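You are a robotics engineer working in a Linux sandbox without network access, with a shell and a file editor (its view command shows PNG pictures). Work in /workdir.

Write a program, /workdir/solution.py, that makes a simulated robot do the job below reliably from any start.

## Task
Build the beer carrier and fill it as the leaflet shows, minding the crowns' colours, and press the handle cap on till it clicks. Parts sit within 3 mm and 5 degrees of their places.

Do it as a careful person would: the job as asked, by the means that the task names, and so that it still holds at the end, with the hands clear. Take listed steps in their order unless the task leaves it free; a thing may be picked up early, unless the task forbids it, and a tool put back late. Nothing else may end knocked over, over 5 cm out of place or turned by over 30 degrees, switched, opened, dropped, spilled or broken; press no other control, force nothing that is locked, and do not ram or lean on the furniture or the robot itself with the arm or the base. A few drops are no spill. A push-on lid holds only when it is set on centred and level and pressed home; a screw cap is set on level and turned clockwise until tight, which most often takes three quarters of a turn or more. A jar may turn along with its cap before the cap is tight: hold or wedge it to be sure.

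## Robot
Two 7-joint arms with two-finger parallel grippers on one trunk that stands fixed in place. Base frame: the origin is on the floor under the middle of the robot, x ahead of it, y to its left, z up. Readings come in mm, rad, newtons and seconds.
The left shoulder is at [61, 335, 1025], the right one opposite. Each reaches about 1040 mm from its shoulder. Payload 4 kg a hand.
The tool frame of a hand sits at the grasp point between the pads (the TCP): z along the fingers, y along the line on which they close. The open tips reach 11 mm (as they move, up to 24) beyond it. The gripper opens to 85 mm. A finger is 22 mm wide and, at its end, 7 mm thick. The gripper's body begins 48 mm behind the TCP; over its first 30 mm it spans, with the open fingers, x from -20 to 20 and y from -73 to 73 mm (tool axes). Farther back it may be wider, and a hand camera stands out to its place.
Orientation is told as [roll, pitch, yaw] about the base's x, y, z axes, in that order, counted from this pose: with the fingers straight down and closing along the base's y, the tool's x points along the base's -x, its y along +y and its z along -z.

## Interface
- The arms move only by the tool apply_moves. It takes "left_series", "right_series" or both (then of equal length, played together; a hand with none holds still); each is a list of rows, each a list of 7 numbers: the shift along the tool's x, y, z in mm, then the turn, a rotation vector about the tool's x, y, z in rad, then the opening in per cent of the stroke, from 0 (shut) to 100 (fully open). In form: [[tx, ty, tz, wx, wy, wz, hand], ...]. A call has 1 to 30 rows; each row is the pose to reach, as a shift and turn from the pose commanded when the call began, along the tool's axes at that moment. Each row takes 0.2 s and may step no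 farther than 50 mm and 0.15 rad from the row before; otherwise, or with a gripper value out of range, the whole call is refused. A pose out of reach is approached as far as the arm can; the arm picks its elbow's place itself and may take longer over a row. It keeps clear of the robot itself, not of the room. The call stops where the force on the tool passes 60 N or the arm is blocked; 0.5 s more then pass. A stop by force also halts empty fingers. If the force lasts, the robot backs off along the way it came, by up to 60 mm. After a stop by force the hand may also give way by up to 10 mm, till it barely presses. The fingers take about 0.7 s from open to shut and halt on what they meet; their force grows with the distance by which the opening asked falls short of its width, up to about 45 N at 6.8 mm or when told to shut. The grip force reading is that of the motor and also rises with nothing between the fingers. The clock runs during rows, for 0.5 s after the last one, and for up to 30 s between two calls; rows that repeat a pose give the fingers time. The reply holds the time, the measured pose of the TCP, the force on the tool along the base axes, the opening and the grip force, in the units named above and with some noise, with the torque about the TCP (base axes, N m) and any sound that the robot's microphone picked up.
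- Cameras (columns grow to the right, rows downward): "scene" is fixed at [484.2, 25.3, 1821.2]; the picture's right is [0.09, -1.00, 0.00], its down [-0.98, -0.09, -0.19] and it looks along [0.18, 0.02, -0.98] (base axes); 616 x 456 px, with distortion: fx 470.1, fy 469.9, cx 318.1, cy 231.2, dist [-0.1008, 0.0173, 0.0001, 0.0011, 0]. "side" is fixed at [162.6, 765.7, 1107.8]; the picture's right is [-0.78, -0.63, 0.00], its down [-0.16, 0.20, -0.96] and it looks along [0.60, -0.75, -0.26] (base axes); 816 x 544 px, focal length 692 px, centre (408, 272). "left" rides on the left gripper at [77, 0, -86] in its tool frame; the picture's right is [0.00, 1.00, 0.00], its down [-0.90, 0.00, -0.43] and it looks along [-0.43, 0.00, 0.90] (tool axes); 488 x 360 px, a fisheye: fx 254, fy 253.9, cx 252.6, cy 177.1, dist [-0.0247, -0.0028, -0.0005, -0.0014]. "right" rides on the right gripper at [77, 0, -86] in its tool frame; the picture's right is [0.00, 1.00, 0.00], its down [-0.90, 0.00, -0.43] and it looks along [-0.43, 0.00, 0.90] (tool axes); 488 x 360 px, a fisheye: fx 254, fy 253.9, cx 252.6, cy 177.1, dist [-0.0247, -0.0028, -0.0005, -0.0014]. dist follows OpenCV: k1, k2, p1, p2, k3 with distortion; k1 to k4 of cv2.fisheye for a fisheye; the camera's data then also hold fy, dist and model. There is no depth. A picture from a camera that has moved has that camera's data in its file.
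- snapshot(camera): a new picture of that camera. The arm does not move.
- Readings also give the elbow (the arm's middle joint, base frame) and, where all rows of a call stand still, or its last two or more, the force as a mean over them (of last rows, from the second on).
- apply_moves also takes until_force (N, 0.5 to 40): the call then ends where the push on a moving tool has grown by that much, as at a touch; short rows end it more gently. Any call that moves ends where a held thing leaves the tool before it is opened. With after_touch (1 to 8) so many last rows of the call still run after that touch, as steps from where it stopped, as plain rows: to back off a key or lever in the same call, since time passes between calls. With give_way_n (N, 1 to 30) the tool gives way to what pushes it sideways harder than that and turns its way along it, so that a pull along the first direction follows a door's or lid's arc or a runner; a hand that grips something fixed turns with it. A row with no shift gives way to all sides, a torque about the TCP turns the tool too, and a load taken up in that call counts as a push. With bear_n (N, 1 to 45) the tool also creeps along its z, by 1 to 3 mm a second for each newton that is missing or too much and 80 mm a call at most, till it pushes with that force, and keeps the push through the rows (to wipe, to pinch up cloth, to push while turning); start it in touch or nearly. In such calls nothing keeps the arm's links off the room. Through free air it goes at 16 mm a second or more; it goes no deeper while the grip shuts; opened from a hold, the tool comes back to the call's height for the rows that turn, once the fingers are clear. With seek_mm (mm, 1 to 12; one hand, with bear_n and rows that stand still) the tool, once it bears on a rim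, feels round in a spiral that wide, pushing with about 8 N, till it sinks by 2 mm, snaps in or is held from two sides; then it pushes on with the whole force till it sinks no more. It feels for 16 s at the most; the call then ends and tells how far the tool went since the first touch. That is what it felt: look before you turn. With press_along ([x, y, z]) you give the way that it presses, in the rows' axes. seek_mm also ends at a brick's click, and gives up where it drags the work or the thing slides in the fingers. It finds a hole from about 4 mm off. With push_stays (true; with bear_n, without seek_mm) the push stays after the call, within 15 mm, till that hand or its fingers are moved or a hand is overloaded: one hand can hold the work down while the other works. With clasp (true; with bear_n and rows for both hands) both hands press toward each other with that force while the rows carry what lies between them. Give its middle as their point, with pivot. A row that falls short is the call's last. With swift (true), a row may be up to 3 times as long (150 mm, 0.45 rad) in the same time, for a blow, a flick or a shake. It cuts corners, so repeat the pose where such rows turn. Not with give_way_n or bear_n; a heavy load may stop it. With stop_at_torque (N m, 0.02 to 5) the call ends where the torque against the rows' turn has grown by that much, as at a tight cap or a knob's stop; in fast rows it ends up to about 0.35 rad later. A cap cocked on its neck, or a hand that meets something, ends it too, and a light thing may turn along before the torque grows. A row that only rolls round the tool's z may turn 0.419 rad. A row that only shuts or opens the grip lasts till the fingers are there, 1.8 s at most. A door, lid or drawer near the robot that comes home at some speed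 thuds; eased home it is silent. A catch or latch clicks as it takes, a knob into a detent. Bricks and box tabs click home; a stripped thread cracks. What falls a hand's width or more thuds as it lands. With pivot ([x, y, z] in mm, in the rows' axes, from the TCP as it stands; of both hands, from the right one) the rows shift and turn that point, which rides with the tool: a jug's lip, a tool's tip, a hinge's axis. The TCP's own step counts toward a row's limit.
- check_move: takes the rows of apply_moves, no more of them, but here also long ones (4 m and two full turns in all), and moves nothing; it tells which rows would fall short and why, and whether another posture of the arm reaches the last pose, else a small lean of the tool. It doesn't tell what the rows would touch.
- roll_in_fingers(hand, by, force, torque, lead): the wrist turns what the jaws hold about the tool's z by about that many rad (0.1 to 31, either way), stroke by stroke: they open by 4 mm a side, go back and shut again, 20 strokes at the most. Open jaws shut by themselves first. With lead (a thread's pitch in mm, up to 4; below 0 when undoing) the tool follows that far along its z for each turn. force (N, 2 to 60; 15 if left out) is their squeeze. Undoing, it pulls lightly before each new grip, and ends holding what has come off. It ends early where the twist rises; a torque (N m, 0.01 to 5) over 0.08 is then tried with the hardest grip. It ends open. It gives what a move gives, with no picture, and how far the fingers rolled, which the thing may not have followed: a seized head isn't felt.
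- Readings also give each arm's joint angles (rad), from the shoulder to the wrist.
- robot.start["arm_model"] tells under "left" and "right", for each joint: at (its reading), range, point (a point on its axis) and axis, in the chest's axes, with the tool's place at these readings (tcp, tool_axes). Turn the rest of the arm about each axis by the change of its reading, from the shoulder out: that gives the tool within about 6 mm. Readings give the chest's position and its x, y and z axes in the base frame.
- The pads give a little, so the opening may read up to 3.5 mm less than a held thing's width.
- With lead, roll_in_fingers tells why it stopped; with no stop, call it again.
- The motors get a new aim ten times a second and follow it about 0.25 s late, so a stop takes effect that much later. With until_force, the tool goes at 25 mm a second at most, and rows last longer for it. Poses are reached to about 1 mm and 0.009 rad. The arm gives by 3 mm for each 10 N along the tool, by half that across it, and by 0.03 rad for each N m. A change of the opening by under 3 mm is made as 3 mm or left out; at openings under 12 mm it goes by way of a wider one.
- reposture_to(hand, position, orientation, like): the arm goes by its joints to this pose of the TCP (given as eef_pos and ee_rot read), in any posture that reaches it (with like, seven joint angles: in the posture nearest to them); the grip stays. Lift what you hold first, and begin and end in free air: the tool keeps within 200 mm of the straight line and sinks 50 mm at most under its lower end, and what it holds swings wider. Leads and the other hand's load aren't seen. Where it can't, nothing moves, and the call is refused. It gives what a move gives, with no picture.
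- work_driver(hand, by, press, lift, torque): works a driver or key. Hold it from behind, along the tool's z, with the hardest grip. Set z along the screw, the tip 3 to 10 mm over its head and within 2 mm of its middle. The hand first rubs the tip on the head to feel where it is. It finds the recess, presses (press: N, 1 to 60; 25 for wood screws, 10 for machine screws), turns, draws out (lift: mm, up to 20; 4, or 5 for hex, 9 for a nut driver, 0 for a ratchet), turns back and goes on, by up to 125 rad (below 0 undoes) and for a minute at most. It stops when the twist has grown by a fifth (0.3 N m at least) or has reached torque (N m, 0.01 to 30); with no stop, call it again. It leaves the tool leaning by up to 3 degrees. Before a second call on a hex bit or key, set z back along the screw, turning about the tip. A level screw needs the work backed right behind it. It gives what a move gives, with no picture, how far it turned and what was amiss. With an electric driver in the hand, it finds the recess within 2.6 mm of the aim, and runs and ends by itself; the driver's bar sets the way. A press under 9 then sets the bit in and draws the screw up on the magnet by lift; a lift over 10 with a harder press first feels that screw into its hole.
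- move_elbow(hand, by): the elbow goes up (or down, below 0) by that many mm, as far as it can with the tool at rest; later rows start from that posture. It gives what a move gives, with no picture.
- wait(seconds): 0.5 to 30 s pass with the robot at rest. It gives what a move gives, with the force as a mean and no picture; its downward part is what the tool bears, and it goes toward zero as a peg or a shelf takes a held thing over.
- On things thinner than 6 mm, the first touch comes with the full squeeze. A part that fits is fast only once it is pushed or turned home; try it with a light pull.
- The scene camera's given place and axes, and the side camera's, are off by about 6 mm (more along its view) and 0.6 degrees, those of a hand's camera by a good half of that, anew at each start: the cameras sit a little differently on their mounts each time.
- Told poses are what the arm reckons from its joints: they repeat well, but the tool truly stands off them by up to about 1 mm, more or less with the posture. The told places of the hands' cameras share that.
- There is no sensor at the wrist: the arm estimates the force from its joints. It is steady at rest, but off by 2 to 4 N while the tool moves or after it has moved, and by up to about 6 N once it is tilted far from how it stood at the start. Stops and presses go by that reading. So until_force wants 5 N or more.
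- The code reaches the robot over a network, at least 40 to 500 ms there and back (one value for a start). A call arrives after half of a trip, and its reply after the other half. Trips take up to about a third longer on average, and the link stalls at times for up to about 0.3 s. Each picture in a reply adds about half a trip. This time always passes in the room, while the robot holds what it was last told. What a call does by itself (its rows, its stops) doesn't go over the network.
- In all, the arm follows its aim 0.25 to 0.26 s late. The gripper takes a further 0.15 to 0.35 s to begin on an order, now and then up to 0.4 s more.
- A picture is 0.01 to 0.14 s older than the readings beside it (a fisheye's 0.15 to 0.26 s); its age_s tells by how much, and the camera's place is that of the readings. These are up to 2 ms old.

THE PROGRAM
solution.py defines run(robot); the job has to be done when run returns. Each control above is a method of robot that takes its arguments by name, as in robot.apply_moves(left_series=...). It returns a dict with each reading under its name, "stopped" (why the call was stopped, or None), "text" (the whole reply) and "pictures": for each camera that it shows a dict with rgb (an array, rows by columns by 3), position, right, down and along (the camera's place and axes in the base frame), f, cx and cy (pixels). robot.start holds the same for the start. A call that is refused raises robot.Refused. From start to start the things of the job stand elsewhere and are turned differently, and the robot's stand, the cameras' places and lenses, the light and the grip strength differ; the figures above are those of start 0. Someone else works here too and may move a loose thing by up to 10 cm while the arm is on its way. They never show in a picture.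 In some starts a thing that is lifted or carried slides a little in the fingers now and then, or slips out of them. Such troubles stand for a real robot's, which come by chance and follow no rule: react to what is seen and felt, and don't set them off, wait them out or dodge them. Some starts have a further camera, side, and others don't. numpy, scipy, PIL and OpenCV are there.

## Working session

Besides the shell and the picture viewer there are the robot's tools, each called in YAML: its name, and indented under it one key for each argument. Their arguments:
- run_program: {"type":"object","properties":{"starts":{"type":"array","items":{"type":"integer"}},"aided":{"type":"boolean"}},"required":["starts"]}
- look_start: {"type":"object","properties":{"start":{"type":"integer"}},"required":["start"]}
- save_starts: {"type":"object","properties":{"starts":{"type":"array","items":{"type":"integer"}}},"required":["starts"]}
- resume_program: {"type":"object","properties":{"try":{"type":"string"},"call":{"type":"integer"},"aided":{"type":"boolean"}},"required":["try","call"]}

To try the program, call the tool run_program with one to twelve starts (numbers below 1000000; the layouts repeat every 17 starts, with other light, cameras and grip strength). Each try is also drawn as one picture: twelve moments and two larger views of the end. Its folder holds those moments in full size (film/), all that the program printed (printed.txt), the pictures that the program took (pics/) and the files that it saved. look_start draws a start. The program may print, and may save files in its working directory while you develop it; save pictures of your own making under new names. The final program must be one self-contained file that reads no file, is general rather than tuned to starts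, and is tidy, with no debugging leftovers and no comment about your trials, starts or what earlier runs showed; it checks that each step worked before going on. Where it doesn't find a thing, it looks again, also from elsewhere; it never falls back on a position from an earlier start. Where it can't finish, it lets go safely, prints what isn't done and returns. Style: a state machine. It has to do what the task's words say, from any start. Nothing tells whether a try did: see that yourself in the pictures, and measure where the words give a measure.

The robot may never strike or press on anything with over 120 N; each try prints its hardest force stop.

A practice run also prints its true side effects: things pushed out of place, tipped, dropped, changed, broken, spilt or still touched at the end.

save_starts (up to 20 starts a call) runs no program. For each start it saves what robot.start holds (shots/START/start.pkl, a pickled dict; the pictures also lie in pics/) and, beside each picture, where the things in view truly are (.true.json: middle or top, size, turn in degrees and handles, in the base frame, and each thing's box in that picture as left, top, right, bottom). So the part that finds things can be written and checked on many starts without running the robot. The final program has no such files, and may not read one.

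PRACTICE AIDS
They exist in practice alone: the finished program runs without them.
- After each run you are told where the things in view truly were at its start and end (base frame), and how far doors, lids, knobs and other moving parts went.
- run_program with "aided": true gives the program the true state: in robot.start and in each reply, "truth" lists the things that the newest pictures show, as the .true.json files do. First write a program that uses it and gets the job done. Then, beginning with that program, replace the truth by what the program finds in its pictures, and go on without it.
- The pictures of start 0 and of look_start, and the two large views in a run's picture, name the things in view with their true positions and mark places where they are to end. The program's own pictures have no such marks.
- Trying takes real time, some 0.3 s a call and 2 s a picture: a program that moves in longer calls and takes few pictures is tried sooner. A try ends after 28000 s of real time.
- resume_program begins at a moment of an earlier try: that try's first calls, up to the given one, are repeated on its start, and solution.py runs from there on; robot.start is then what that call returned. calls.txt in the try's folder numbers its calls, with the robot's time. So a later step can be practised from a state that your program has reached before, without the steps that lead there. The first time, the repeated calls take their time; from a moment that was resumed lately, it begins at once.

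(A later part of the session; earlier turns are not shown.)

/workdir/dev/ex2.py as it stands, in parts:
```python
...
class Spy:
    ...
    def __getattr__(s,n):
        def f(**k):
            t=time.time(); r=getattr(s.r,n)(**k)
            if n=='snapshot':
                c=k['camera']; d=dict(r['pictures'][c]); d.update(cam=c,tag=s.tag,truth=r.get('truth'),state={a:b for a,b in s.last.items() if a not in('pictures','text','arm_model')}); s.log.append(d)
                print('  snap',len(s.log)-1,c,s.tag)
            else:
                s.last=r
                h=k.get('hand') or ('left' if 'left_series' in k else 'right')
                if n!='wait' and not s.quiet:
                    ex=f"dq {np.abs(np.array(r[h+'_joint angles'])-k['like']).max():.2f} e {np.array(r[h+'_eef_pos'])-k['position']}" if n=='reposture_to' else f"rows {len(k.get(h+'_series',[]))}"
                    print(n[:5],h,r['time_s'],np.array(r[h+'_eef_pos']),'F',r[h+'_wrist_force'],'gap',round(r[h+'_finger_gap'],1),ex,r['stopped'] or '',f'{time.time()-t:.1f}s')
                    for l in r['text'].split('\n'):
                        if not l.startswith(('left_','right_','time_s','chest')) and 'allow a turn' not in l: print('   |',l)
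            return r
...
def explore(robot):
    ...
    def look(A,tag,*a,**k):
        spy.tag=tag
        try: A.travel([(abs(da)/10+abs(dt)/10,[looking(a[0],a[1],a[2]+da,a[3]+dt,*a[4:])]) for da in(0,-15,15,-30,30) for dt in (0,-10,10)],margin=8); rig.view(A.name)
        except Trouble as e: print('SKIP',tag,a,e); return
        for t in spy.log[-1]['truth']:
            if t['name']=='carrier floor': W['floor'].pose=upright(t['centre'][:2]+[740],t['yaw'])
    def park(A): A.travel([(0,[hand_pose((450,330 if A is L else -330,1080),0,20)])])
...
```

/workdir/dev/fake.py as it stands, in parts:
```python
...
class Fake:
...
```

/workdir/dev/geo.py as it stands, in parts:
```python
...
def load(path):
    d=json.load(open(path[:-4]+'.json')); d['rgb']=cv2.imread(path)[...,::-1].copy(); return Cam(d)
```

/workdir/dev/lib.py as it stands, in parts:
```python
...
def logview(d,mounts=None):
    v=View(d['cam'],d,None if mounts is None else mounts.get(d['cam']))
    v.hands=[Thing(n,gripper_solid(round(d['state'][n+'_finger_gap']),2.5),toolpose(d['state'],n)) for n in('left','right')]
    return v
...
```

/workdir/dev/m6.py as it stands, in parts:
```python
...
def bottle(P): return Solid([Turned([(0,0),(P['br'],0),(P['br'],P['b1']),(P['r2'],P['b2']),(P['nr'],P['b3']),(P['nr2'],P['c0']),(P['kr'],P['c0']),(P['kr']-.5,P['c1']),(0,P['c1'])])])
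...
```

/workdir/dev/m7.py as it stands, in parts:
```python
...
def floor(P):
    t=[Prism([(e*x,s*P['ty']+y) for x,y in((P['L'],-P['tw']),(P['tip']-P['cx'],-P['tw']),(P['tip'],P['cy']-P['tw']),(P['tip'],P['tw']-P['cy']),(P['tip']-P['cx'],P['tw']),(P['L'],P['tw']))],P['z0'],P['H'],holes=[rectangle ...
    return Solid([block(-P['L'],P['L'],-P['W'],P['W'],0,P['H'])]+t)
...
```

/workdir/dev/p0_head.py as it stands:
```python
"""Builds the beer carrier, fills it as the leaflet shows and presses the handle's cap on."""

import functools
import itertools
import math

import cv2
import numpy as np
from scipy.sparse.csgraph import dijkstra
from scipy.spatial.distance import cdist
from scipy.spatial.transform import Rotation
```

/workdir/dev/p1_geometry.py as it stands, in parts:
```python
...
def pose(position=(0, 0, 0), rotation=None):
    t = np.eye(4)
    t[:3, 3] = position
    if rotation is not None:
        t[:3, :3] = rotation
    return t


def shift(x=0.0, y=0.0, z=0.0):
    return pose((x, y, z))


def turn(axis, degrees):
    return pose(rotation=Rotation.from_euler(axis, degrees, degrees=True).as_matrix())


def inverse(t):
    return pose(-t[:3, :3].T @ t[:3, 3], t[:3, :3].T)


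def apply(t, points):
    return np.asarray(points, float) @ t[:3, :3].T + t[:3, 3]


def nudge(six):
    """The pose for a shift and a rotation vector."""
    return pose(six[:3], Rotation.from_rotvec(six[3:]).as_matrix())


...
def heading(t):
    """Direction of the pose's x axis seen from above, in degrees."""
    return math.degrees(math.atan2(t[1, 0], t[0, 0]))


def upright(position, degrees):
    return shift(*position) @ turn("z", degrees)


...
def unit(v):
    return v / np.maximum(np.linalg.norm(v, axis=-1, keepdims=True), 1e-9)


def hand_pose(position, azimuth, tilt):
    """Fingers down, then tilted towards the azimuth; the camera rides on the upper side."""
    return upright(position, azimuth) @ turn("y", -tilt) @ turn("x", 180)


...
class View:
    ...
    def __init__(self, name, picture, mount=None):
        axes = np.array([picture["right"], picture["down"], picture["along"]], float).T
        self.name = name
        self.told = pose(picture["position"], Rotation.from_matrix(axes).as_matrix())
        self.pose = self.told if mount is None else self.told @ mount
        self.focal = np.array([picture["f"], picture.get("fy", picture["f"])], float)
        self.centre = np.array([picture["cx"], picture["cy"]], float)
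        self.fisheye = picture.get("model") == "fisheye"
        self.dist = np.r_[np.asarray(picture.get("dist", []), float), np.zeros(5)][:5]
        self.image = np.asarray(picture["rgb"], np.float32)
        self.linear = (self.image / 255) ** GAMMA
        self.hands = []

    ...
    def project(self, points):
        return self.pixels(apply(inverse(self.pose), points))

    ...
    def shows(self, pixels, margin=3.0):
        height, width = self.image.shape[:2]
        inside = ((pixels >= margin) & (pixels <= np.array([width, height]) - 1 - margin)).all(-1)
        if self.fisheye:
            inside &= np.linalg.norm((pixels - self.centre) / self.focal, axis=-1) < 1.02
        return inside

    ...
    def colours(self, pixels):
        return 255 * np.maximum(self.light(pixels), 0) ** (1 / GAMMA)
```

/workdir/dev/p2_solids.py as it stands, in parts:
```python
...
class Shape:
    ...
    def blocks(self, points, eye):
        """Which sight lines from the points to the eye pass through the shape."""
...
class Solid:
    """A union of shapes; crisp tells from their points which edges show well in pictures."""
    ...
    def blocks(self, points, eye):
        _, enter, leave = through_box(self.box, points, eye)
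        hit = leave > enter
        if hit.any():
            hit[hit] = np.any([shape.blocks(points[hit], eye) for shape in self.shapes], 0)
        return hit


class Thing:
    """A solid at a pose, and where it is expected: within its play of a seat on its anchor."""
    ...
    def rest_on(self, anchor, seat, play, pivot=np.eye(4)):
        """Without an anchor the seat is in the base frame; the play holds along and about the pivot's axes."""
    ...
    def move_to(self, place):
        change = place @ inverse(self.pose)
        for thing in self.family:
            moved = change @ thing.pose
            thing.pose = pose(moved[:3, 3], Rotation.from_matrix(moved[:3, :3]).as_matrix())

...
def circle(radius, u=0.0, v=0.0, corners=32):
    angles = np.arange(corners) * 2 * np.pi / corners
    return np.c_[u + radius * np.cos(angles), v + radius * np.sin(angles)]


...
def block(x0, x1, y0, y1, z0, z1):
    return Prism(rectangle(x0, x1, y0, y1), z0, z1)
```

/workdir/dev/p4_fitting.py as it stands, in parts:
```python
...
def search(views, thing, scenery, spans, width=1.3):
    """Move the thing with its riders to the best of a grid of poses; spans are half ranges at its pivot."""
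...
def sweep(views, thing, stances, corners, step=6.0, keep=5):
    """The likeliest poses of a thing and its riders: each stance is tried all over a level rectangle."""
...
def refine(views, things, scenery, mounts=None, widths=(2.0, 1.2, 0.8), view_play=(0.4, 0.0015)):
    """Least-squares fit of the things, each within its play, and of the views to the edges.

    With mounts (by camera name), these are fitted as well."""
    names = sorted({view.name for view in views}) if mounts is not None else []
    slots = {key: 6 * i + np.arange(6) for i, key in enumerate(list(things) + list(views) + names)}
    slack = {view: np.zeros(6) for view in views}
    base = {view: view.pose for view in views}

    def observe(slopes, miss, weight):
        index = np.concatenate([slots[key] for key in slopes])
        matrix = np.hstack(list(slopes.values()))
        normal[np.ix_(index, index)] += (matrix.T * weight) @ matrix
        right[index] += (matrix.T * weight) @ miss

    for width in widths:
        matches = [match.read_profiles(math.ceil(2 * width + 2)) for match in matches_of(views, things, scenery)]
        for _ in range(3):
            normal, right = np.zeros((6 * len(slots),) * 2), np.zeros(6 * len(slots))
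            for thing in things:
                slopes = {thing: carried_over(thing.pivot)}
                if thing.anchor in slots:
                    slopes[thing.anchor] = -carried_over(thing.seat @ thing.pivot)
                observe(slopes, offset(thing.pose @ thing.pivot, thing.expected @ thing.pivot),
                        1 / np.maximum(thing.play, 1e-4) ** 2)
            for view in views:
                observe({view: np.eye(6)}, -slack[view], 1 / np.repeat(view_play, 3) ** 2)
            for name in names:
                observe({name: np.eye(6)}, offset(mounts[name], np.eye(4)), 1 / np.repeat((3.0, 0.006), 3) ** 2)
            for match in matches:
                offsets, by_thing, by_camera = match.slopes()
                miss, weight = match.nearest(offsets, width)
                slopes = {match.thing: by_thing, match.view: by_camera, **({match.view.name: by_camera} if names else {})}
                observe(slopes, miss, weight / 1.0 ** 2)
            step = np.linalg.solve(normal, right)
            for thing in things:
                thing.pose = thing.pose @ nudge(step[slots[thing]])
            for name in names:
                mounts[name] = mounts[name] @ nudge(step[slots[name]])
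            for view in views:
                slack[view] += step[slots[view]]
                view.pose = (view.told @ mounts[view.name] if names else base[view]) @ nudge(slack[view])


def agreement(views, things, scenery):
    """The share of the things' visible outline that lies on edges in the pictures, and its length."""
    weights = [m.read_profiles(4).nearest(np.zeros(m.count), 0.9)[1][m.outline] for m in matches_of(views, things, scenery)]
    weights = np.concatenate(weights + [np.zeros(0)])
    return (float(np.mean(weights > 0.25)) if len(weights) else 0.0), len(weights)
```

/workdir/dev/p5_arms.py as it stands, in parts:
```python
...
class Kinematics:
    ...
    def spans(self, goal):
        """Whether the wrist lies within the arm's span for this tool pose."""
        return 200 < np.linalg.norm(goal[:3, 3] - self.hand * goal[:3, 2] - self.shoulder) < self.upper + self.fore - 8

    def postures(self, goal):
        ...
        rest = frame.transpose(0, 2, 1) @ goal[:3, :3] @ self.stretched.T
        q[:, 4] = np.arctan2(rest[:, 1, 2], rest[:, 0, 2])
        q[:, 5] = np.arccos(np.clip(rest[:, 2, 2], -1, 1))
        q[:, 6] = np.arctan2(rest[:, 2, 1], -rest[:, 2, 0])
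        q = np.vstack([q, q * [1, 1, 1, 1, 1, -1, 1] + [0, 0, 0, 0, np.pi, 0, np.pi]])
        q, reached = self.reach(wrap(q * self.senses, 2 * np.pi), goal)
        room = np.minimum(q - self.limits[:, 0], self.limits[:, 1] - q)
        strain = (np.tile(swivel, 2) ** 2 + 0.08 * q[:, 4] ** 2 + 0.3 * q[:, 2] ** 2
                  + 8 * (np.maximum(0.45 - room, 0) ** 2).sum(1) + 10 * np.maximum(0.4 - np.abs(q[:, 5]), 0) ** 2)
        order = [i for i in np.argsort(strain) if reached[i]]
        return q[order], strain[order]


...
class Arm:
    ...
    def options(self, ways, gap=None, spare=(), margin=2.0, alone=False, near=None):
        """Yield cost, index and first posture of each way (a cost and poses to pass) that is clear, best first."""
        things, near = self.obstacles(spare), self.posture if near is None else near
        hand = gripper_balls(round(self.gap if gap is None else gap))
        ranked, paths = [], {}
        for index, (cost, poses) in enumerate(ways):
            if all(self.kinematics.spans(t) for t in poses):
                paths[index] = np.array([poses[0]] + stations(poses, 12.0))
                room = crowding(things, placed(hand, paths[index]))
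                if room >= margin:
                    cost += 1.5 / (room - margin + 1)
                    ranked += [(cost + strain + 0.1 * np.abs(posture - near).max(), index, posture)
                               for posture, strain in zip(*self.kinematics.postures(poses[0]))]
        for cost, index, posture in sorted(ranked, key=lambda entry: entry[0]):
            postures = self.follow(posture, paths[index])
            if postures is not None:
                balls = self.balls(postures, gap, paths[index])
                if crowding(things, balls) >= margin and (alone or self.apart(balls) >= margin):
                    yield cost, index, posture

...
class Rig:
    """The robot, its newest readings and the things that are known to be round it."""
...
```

View /workdir/v/a.png

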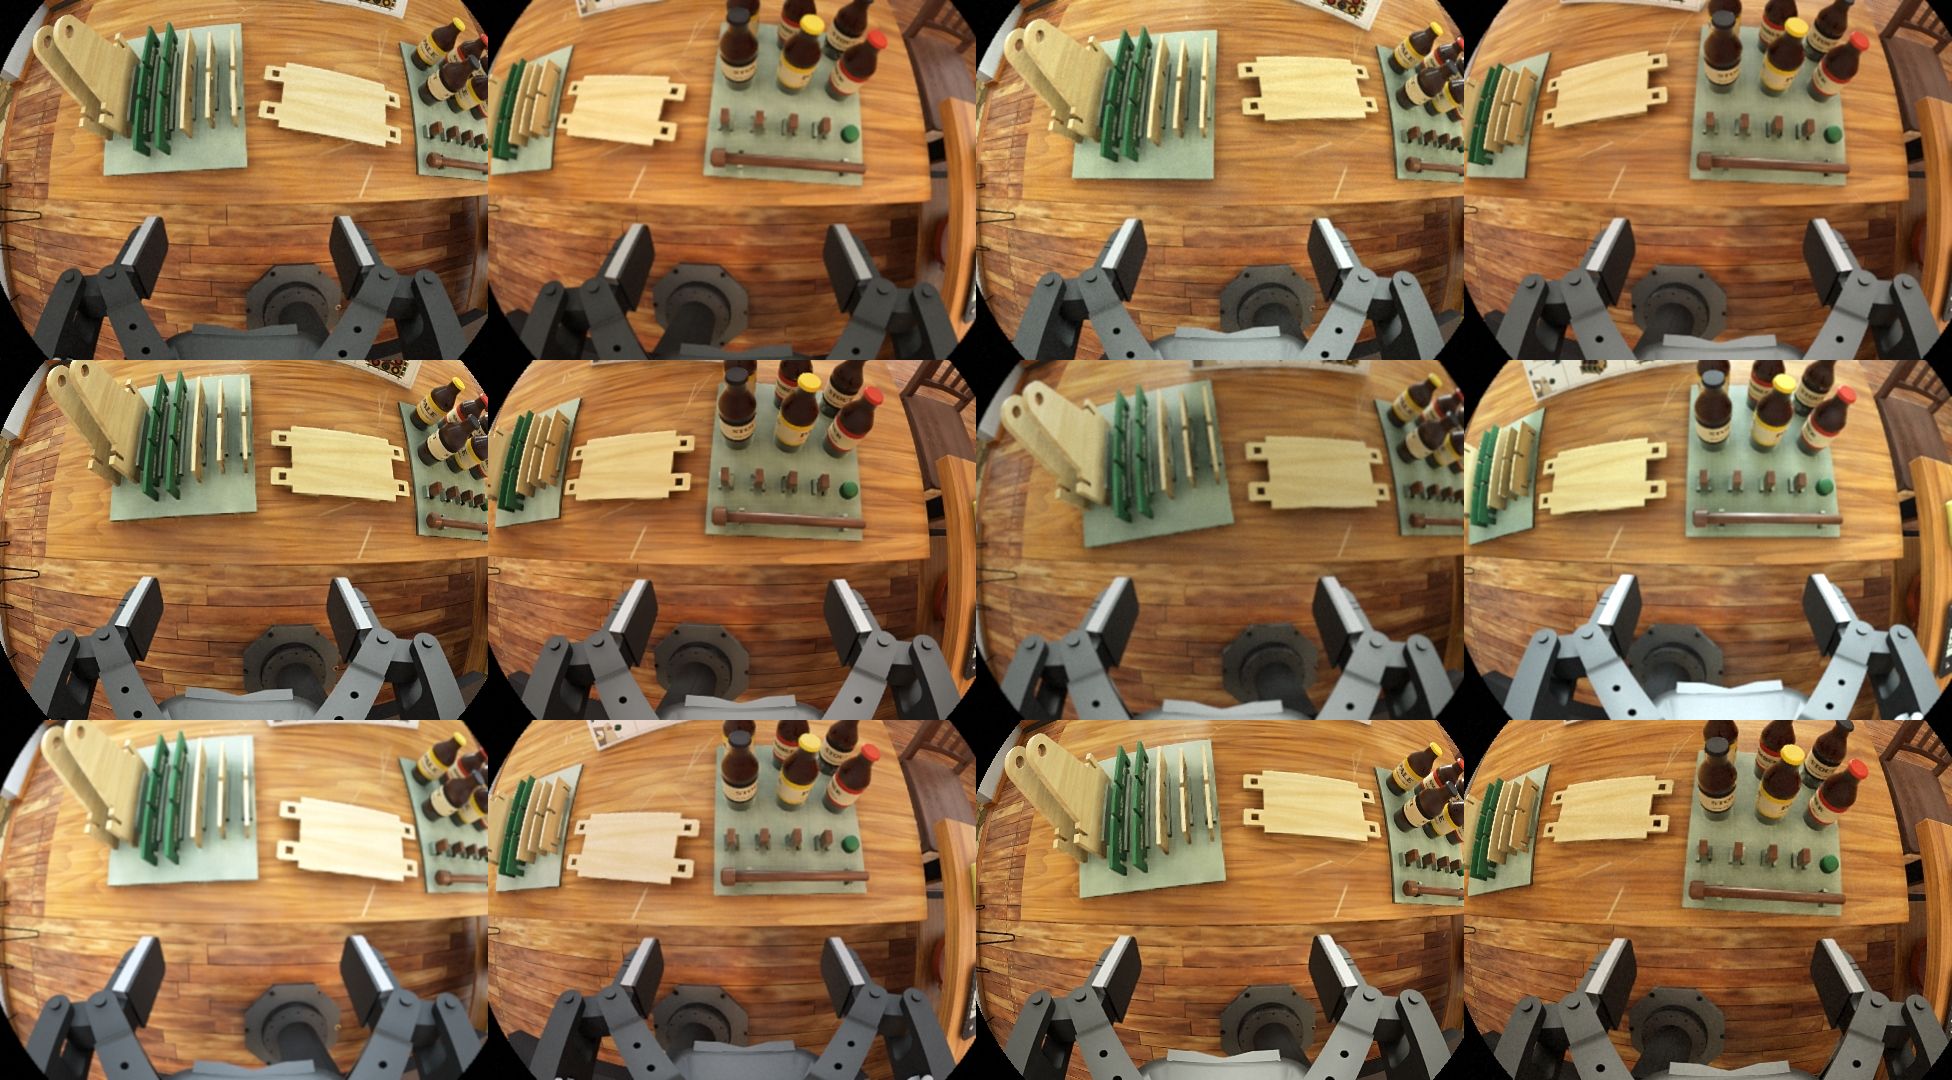

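```bash
cd /workdir/dev && python3 - <<'EOF'
s=open('p0_head.py').read()
s=s.replace('import functools','import collections\nimport enum\nimport functools')
open('p0_head.py','w').write(s)
s=open('p1_geometry.py').read()
s=s.replace('''        self.pose = self.told if mount is None else self.told @ mount
''','''        self.mount = np.eye(4) if mount is None else mount
        self.pose = self.told @ self.mount
''')
open('p1_geometry.py','w').write(s)
s=open('p4_fitting.py').read()
s=s.replace('''    base = {view: view.pose for view in views}
''','''    for view in views:
        view.pose = view.told @ view.mount
''')
s=s.replace('''                view.pose = (view.told @ mounts[view.name] if names else base[view]) @ nudge(slack[view])
''','''                view.mount = mounts[view.name] if names else view.mount
                view.pose = view.told @ view.mount @ nudge(slack[view])
''')
open('p4_fitting.py','w').write(s)
s=open('p5_arms.py').read()
s=s.replace('self.upper + self.fore - 8','self.upper + self.fore - 14').replace('0.1 * np.abs(posture - near).max()','0.25 * np.abs(posture - near).max()')
s=s.replace('''+ 10 * np.maximum(0.4 - np.abs(q[:, 5]), 0) ** 2)''','''
                  + 10 * (np.maximum([0.7, 0.4] - np.abs(q[:, [3, 5]]), 0) ** 2).sum(1))''').replace('.sum(1) \n','.sum(1)\n')
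open('p5_arms.py','w').write(s)
EOF
cat > p6_kit.py <<'EOF'
# ----------------------------------------------------------------------------
# How the parts are handled, and the leaflet's steps
# ----------------------------------------------------------------------------

Grip = collections.namedtuple("Grip", "cost tool width")
Kind = collections.namedtuple("Kind", "name solid symmetries grips slack lift")

HALF_TURNS = [np.eye(4), turn("z", 180)]
SPINS = [turn("z", degrees) for degrees in range(0, 360, 20)]
ROLLS = [turn("x", degrees) for degrees in range(0, 360, 12)]


def tip_reach(tilt):
    """How far the fingertips' leading corner lies ahead of the TCP, measured level."""
    return 22 * math.sin(math.radians(tilt)) + 11 * math.cos(math.radians(tilt))


def top_grips(places, height, tilts, best, width):
    return [Grip(abs(tilt - best) / 30 + 0.2 * i, hand_pose((x, 0, height), 0, tilt), width)
            for i, x in enumerate(places) for tilt in tilts]


def peg_grips():
    """Beside a panel a peg is held by its narrow sides, leaning away; elsewhere its faces will do."""
    leaning = [Grip((tilt - 28) / 30, hand_pose((0, tip_reach(tilt) - 4.0, 49), 90, -tilt), 22) for tilt in (28, 34, 40)]
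    return leaning + top_grips((0,), 51, (0, 15, 30, 45), 15, 12)


FLOORS = Kind("floor", FLOOR, HALF_TURNS, [
    Grip(abs(tilt) / 40, hand_pose((x, 117 + 0.2 * abs(tilt), 31), azimuth, tilt), 30)
    for x in (TENON_X, -TENON_X) for azimuth, tilt in ((-90, 5), (-90, 20), (-90, 35), (90, -10), (90, -30))], 20, 0)
PANELS = Kind("end panel", PANEL, HALF_TURNS, top_grips((0,), 232, (12, 20, 28, 36), 20, 9), 13, 45)
RAILS = Kind("side rail", RAIL, HALF_TURNS, top_grips((0, -12), 54, (5, 15, 25), 15, 6), 16, 75)
CROSS_DIVIDERS = Kind("cross divider", CROSS_DIVIDER, HALF_TURNS, top_grips((-30, -36), 56, (15, 25, 35), 25, 6), 16, 75)
LONG_DIVIDERS = Kind("long divider", LONG_DIVIDER, HALF_TURNS, top_grips((0, -9), 54, (0, 10, 18), 10, 6), 16, 75)
PEGS = Kind("peg", PEG, HALF_TURNS, peg_grips(), 11, 60)
BOTTLES = Kind("bottle", BOTTLE, SPINS, top_grips((0,), 167, (0, 12, 24, 36), 12, 28), 22, 35)
HANDLES = Kind("handle", HANDLE, ROLLS, [
    Grip(abs(tilt - 10) / 30, hand_pose((-3 - tip_reach(tilt), 0, 9), 0, tilt), 30) for tilt in (0, 10, 20, 30)], 14, 45)
CAPS = Kind("cap", CAP, SPINS, top_grips((0,), 27, (0, 12), 0, 30), 16, 45)


class Part(Thing):
    """A thing that the hands move."""

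    def __init__(self, kind, anchor=None, seat=np.eye(4), play=LOOSE):
        super().__init__(kind.name, kind.solid)
        self.kind, self.colour = kind, None
        self.pose = self.rest_on(anchor, seat, play).expected

    def relabel(self, symmetry):
        """Describe the same body by axes that are turned by one of its symmetries."""
        self.pose, self.seat, self.pivot = self.pose @ symmetry, self.seat @ symmetry, inverse(symmetry) @ self.pivot


class Step:
    """One part's way into the carrier: poses in the floor's frame, of which the last is its seat."""

    def __init__(self, name, kind, hands, seat, *leads, colour=None):
        self.name, self.kind, self.hands, self.colour = name, kind, hands, colour
        self.way = [lead @ seat for lead in leads] + [seat]
        self.part = None

    @property
    def seat(self):
        return self.way[-1]


def leaflet_steps():
    left, right, both = ("left",), ("right",), ("left", "right")
    ends, sides = (("right", -1), ("left", 1)), (("far", 1), ("near", -1))
    crowns = {"far": ("yellow", "black", "red"), "near": ("red", "black", "yellow")}
    steps = [Step(f"{end} end panel", PANELS, left, shift(0, y * PANEL_Y), shift(0, 42 * y, 14), shift(0, 42 * y, 1))
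             for end, y in ends]
    steps += [Step(f"{side} {end} peg", PEGS, (end,), shift(x * TENON_X, y * PEG_Y, 5), shift(0, 4 * y, 27), shift(z=23))
              for end, y in ends for side, x in sides]
    steps += [Step(f"{side} side rail", RAILS, left, upright((x * RAIL_X, 0, BOARD_Z), 90), shift(z=68))
              for side, x in sides]
    steps += [Step(f"{end} cross divider", CROSS_DIVIDERS, left, shift(0, y * CROSS_Y, BOARD_Z), shift(z=68))
              for end, y in ends]
    steps += [Step("long divider", LONG_DIVIDERS, left, upright((0, 0, BOARD_Z), 90),
                   shift(x=-75, z=72) @ turn("z", 20), shift(z=70) @ turn("z", 20), shift(z=68))]
    steps += [Step(f"{colour} bottle of the {side} row", BOTTLES, right, shift(x * RAIL_X / 2, y, FLOOR_TOP), shift(z=86),
                   colour=colour) for side, x in sides for colour, y in zip(crowns[side], (65.9, 0, -65.9))]
    steps += [Step("handle", HANDLES, left, upright((0, PANEL_Y + 4.6, HANDLE_Z), -90), shift(y=243))]
    steps += [Step("handle cap", CAPS, right, shift(0, -PANEL_Y - 5.3, HANDLE_Z) @ turn("x", 90), shift(y=-30))]
    return steps
EOF
cat > p7_scene.py <<'EOF'
# ----------------------------------------------------------------------------
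# The scene: where the things are, as the hand cameras tell
# ----------------------------------------------------------------------------

IN_HOLDER = (1.5, 0.4, 0.3, 0.005, 0.002, 0.004)
STANDING = (3.0, 3.0, 0.3, 0.002, 0.002, 0.05)
IN_HAND = (1.5, 0.25, 1.5, 0.005, 0.025, 0.005)
FITTED = (0.35, 0.35, 0.25, 0.004, 0.002, 0.003)
SURE = 0.55


class Lost(Trouble):
    """A thing is not where it was."""

    def __init__(self, thing):
        super().__init__(f"the {thing.name} is not where it was")
        self.thing = thing


class Scene:
    """The kit on its rack and mat, and the carrier as it grows on its floor."""

    def __init__(self, rig):
        self.rig = rig
        self.table, self.leaflet = Thing("table", TABLE), Thing("leaflet", LEAFLET, shift(890, 20, TABLE_Z))
        self.floor, self.rack, self.mat = Part(FLOORS), Thing("rack", RACK), Thing("mat", MAT)
        boards = (PANELS, PANELS, RAILS, RAILS, LONG_DIVIDERS, CROSS_DIVIDERS, CROSS_DIVIDERS)
        self.parts = [Part(kind, self.rack, shift(0, y, TRAY_TOP), IN_HOLDER) for kind, y in zip(boards, RACK_ROWS)]
        self.parts += [Part(PEGS, self.mat, shift(PEG_COLUMN, y, TRAY_TOP), IN_HOLDER) for y in PEG_ROWS]
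        self.parts += [Part(BOTTLES, self.mat, shift(x, y, TRAY_TOP), STANDING) for x in (20, 108.3) for y in (90.3, 0, -90.3)]
        self.parts += [Part(HANDLES, self.mat, upright((-129, 100.3, 29.5), -90), (2, 1, 1, 0.001, 0.005, 0.005)),
                       Part(CAPS, self.mat, shift(-69, -104.5, TRAY_TOP), STANDING)]
        self.things = [self.floor, self.rack, self.mat] + self.parts
        self.view_play = (3.0, 0.006)
        rig.things = [self.table, Thing("things not yet seen", Solid([block(550, 1250, -600, 640, 700, 1005)]))]

    def match(self, views, things):
        return agreement(views, things, self.things)[0]

    def fit(self, views, bases, reach=6.0):
        """Fit each base with its riders to the views, looking so many mm round its present pose."""
        for base in bases:
            if base.anchor is None:
                search(views, base, self.things, (reach, reach, 0, 0, 0, reach / 140))
            else:
                search(views, base, self.things, (reach, 0, reach, 0, reach / 80, 0))
        refine(views, [thing for base in bases for thing in base.family], self.things, view_play=self.view_play)
        for base in bases:
            base.seat = base.pose if base.anchor is None else inverse(base.anchor.pose) @ base.pose

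    def follow(self, views, *bases):
        """Bring the bases up to date from the views; raises Lost for one that these don't bear out."""
        for reach in (5.0, 16.0):
            before = [(thing, thing.pose, thing.seat) for base in bases for thing in base.family]
            self.fit(views, bases, reach)
            missing = [base for base in bases if self.match(views, base.family) < SURE]
            if not missing:
                return
            for thing, thing.pose, thing.seat in before:
                pass
        raise Lost(missing[0])

    def find(self, views, base, yaws, corners):
        """Search a rectangle of the table for a thing with its riders; tells whether it is there."""
        before, results = base.pose, []
        scenery, self.things = self.things, base.family
        for place in sweep(views, base, [upright((0, 0, TABLE_Z), yaw) for yaw in yaws], corners, keep=4):
            base.move_to(place)
            self.fit(views, [base.rest_on(None, place, LOOSE)], 7.0)
            results.append((self.match(views, base.family), base.pose))
        share, place = max(results, key=lambda result: result[0])
        base.move_to(place if share > 0.65 else before)
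        base.rest_on(None, base.pose, LOOSE)
        if share > 0.65:
            self.fit(views, [base], 2.0)
        self.things = scenery
        return share > 0.65

    def calibrate(self, views):
        """Fit how the cameras sit on the hands, along with all things."""
        refine(views, self.things, self.things, self.rig.mounts, widths=(3.0, 2.0, 1.2, 0.8), view_play=(0.4, 0.0012))
        self.view_play = (0.4, 0.0015)
        for thing in self.things:
            thing.seat = thing.pose if thing.anchor is None else level(inverse(thing.anchor.pose) @ thing.pose, thing.seat)

    def crown_colour(self, views, bottle):
        points = apply(bottle.pose, np.c_[np.vstack([circle(7, corners=8), circle(3, corners=4)]), np.full(12, 170.5)])
        samples = [np.zeros((0, 3))]
        for view in views:
            eye, pixels = view.pose[:3, 3], view.project(points)
            hidden = np.any([thing.blocks(points, eye) for thing in view.hands + self.things], 0)
            if unit(eye - points[0])[2] > 0.3:
                samples.append(view.colours(pixels[None])[0][view.shows(pixels) & ~hidden])
        if len(np.vstack(samples)) < 6:
            return None
        red, green, blue = np.median(np.vstack(samples), 0)
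        if red - blue < 0.2 * (red + blue + 40):
            return "black"
        return "yellow" if green - blue > 0.45 * (red - blue) else "red"


def level(place, like):
    """The pose at the height and slant of another."""
    return upright((*place[:2, 3], like[2, 3]), heading(place @ inverse(like))) @ pose(rotation=like[:3, :3])
EOF
cat > t5.py <<'EOF'
from lib import *
import time
from fake import Fake
out={}
for s in (0,1,2,3,4,5,6,7,8,9,10,12):
    L=pickle.load(open(f'../runs/006_start{s}/log.pkl','rb')); V=[logview(d) for d in L[:2]]
    sc=Scene(Rig(Fake(s))); t=time.time()
    ok=[sc.find(V[:1],sc.rack,range(-16,17,4),((580,220),(840,460))),sc.find(V[1:],sc.mat,range(-16,17,4),((580,-400),(840,-160))),sc.find(V,sc.floor,range(-40,41,5),((560,-100),(820,160)))]
    f=[x for x in L[0]['truth'] if x['name']=='carrier floor'][0]
    print(s,ok,[f'{sc.match(v,b.family):.2f}' for v,b in((V[:1],sc.rack),(V[1:],sc.mat),(V,sc.floor))],sc.floor.pose[:2,3]-f['centre'][:2],round(heading(sc.floor.pose)-f['yaw']-90,1),[sc.crown_colour(V,p) for p in sc.parts if p.kind is BOTTLES],f'{time.time()-t:.1f}s')
    out[s]=[b.pose for b in(sc.floor,sc.rack,sc.mat)]
pickle.dump(out,open('layouts.pkl','wb'))
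EOF
sed -i 's/gripper_solid(round(d\[.state.\]\[n+._finger_gap.\]),2.5)/gripper_solid(round(d["state"][n+"_finger_gap"]))/' lib.py; python3 t5.py
```

```text
0 [True, True, True] ['0.59', '0.57', '0.97'] [0.   1.76] 0.3 ['black', 'yellow', 'red', 'yellow', None, None] 5.3s
1 [True, True, True] ['0.84', '0.84', '0.94'] [-0.64  0.54] -0.1 ['black', 'yellow', 'red', 'yellow', None, None] 4.3s
2 [True, True, True] ['0.86', '0.77', '0.97'] [2.97 0.01] 0.4 ['black', 'yellow', 'red', None, None, None] 4.1s
3 [True, True, True] ['0.96', '0.48', '0.99'] [-0.74  5.46] -0.2 ['black', 'yellow', 'red', None, None, None] 4.1s
4 [True, True, False] ['0.48', '0.82', '0.14'] [-660.  -44.] -9.0 ['black', 'yellow', 'red', 'yellow', None, None] 4.1s
5 [True, True, True] ['0.36', '0.27', '0.73'] [-3.18  4.17] -0.1 ['black', 'yellow', 'red', None, None, None] 4.1s
6 [True, True, True] ['0.89', '0.87', '1.00'] [4.02 2.34] -0.3 ['black', 'yellow', 'red', 'yellow', None, None] 4.0s
7 [True, True, True] ['0.87', '0.40', '0.99'] [0.42 2.67] 0.2 ['red', 'yellow', 'red', 'yellow', None, 'black'] 4.0s
8 [True, True, True] ['0.85', '0.83', '0.94'] [-2.   0.8] 0.0 ['black', 'yellow', 'red', 'yellow', None, None] 4.0s
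9 [True, True, True] ['0.50', '0.34', '0.73'] [-3.76  3.21] -0.4 ['black', 'yellow', 'red', None, None, None] 4.2s
10 [True, True, True] ['0.58', '0.87', '0.98'] [-0.05  1.32] 0.0 ['black', 'yellow', 'red', 'yellow', None, None] 4.3s
12 [True, True, True] ['0.55', '0.84', '0.84'] [0.32 6.85] 0.0 ['black', 'yellow', 'red', 'yellow', None, 'black'] 4.2s
```

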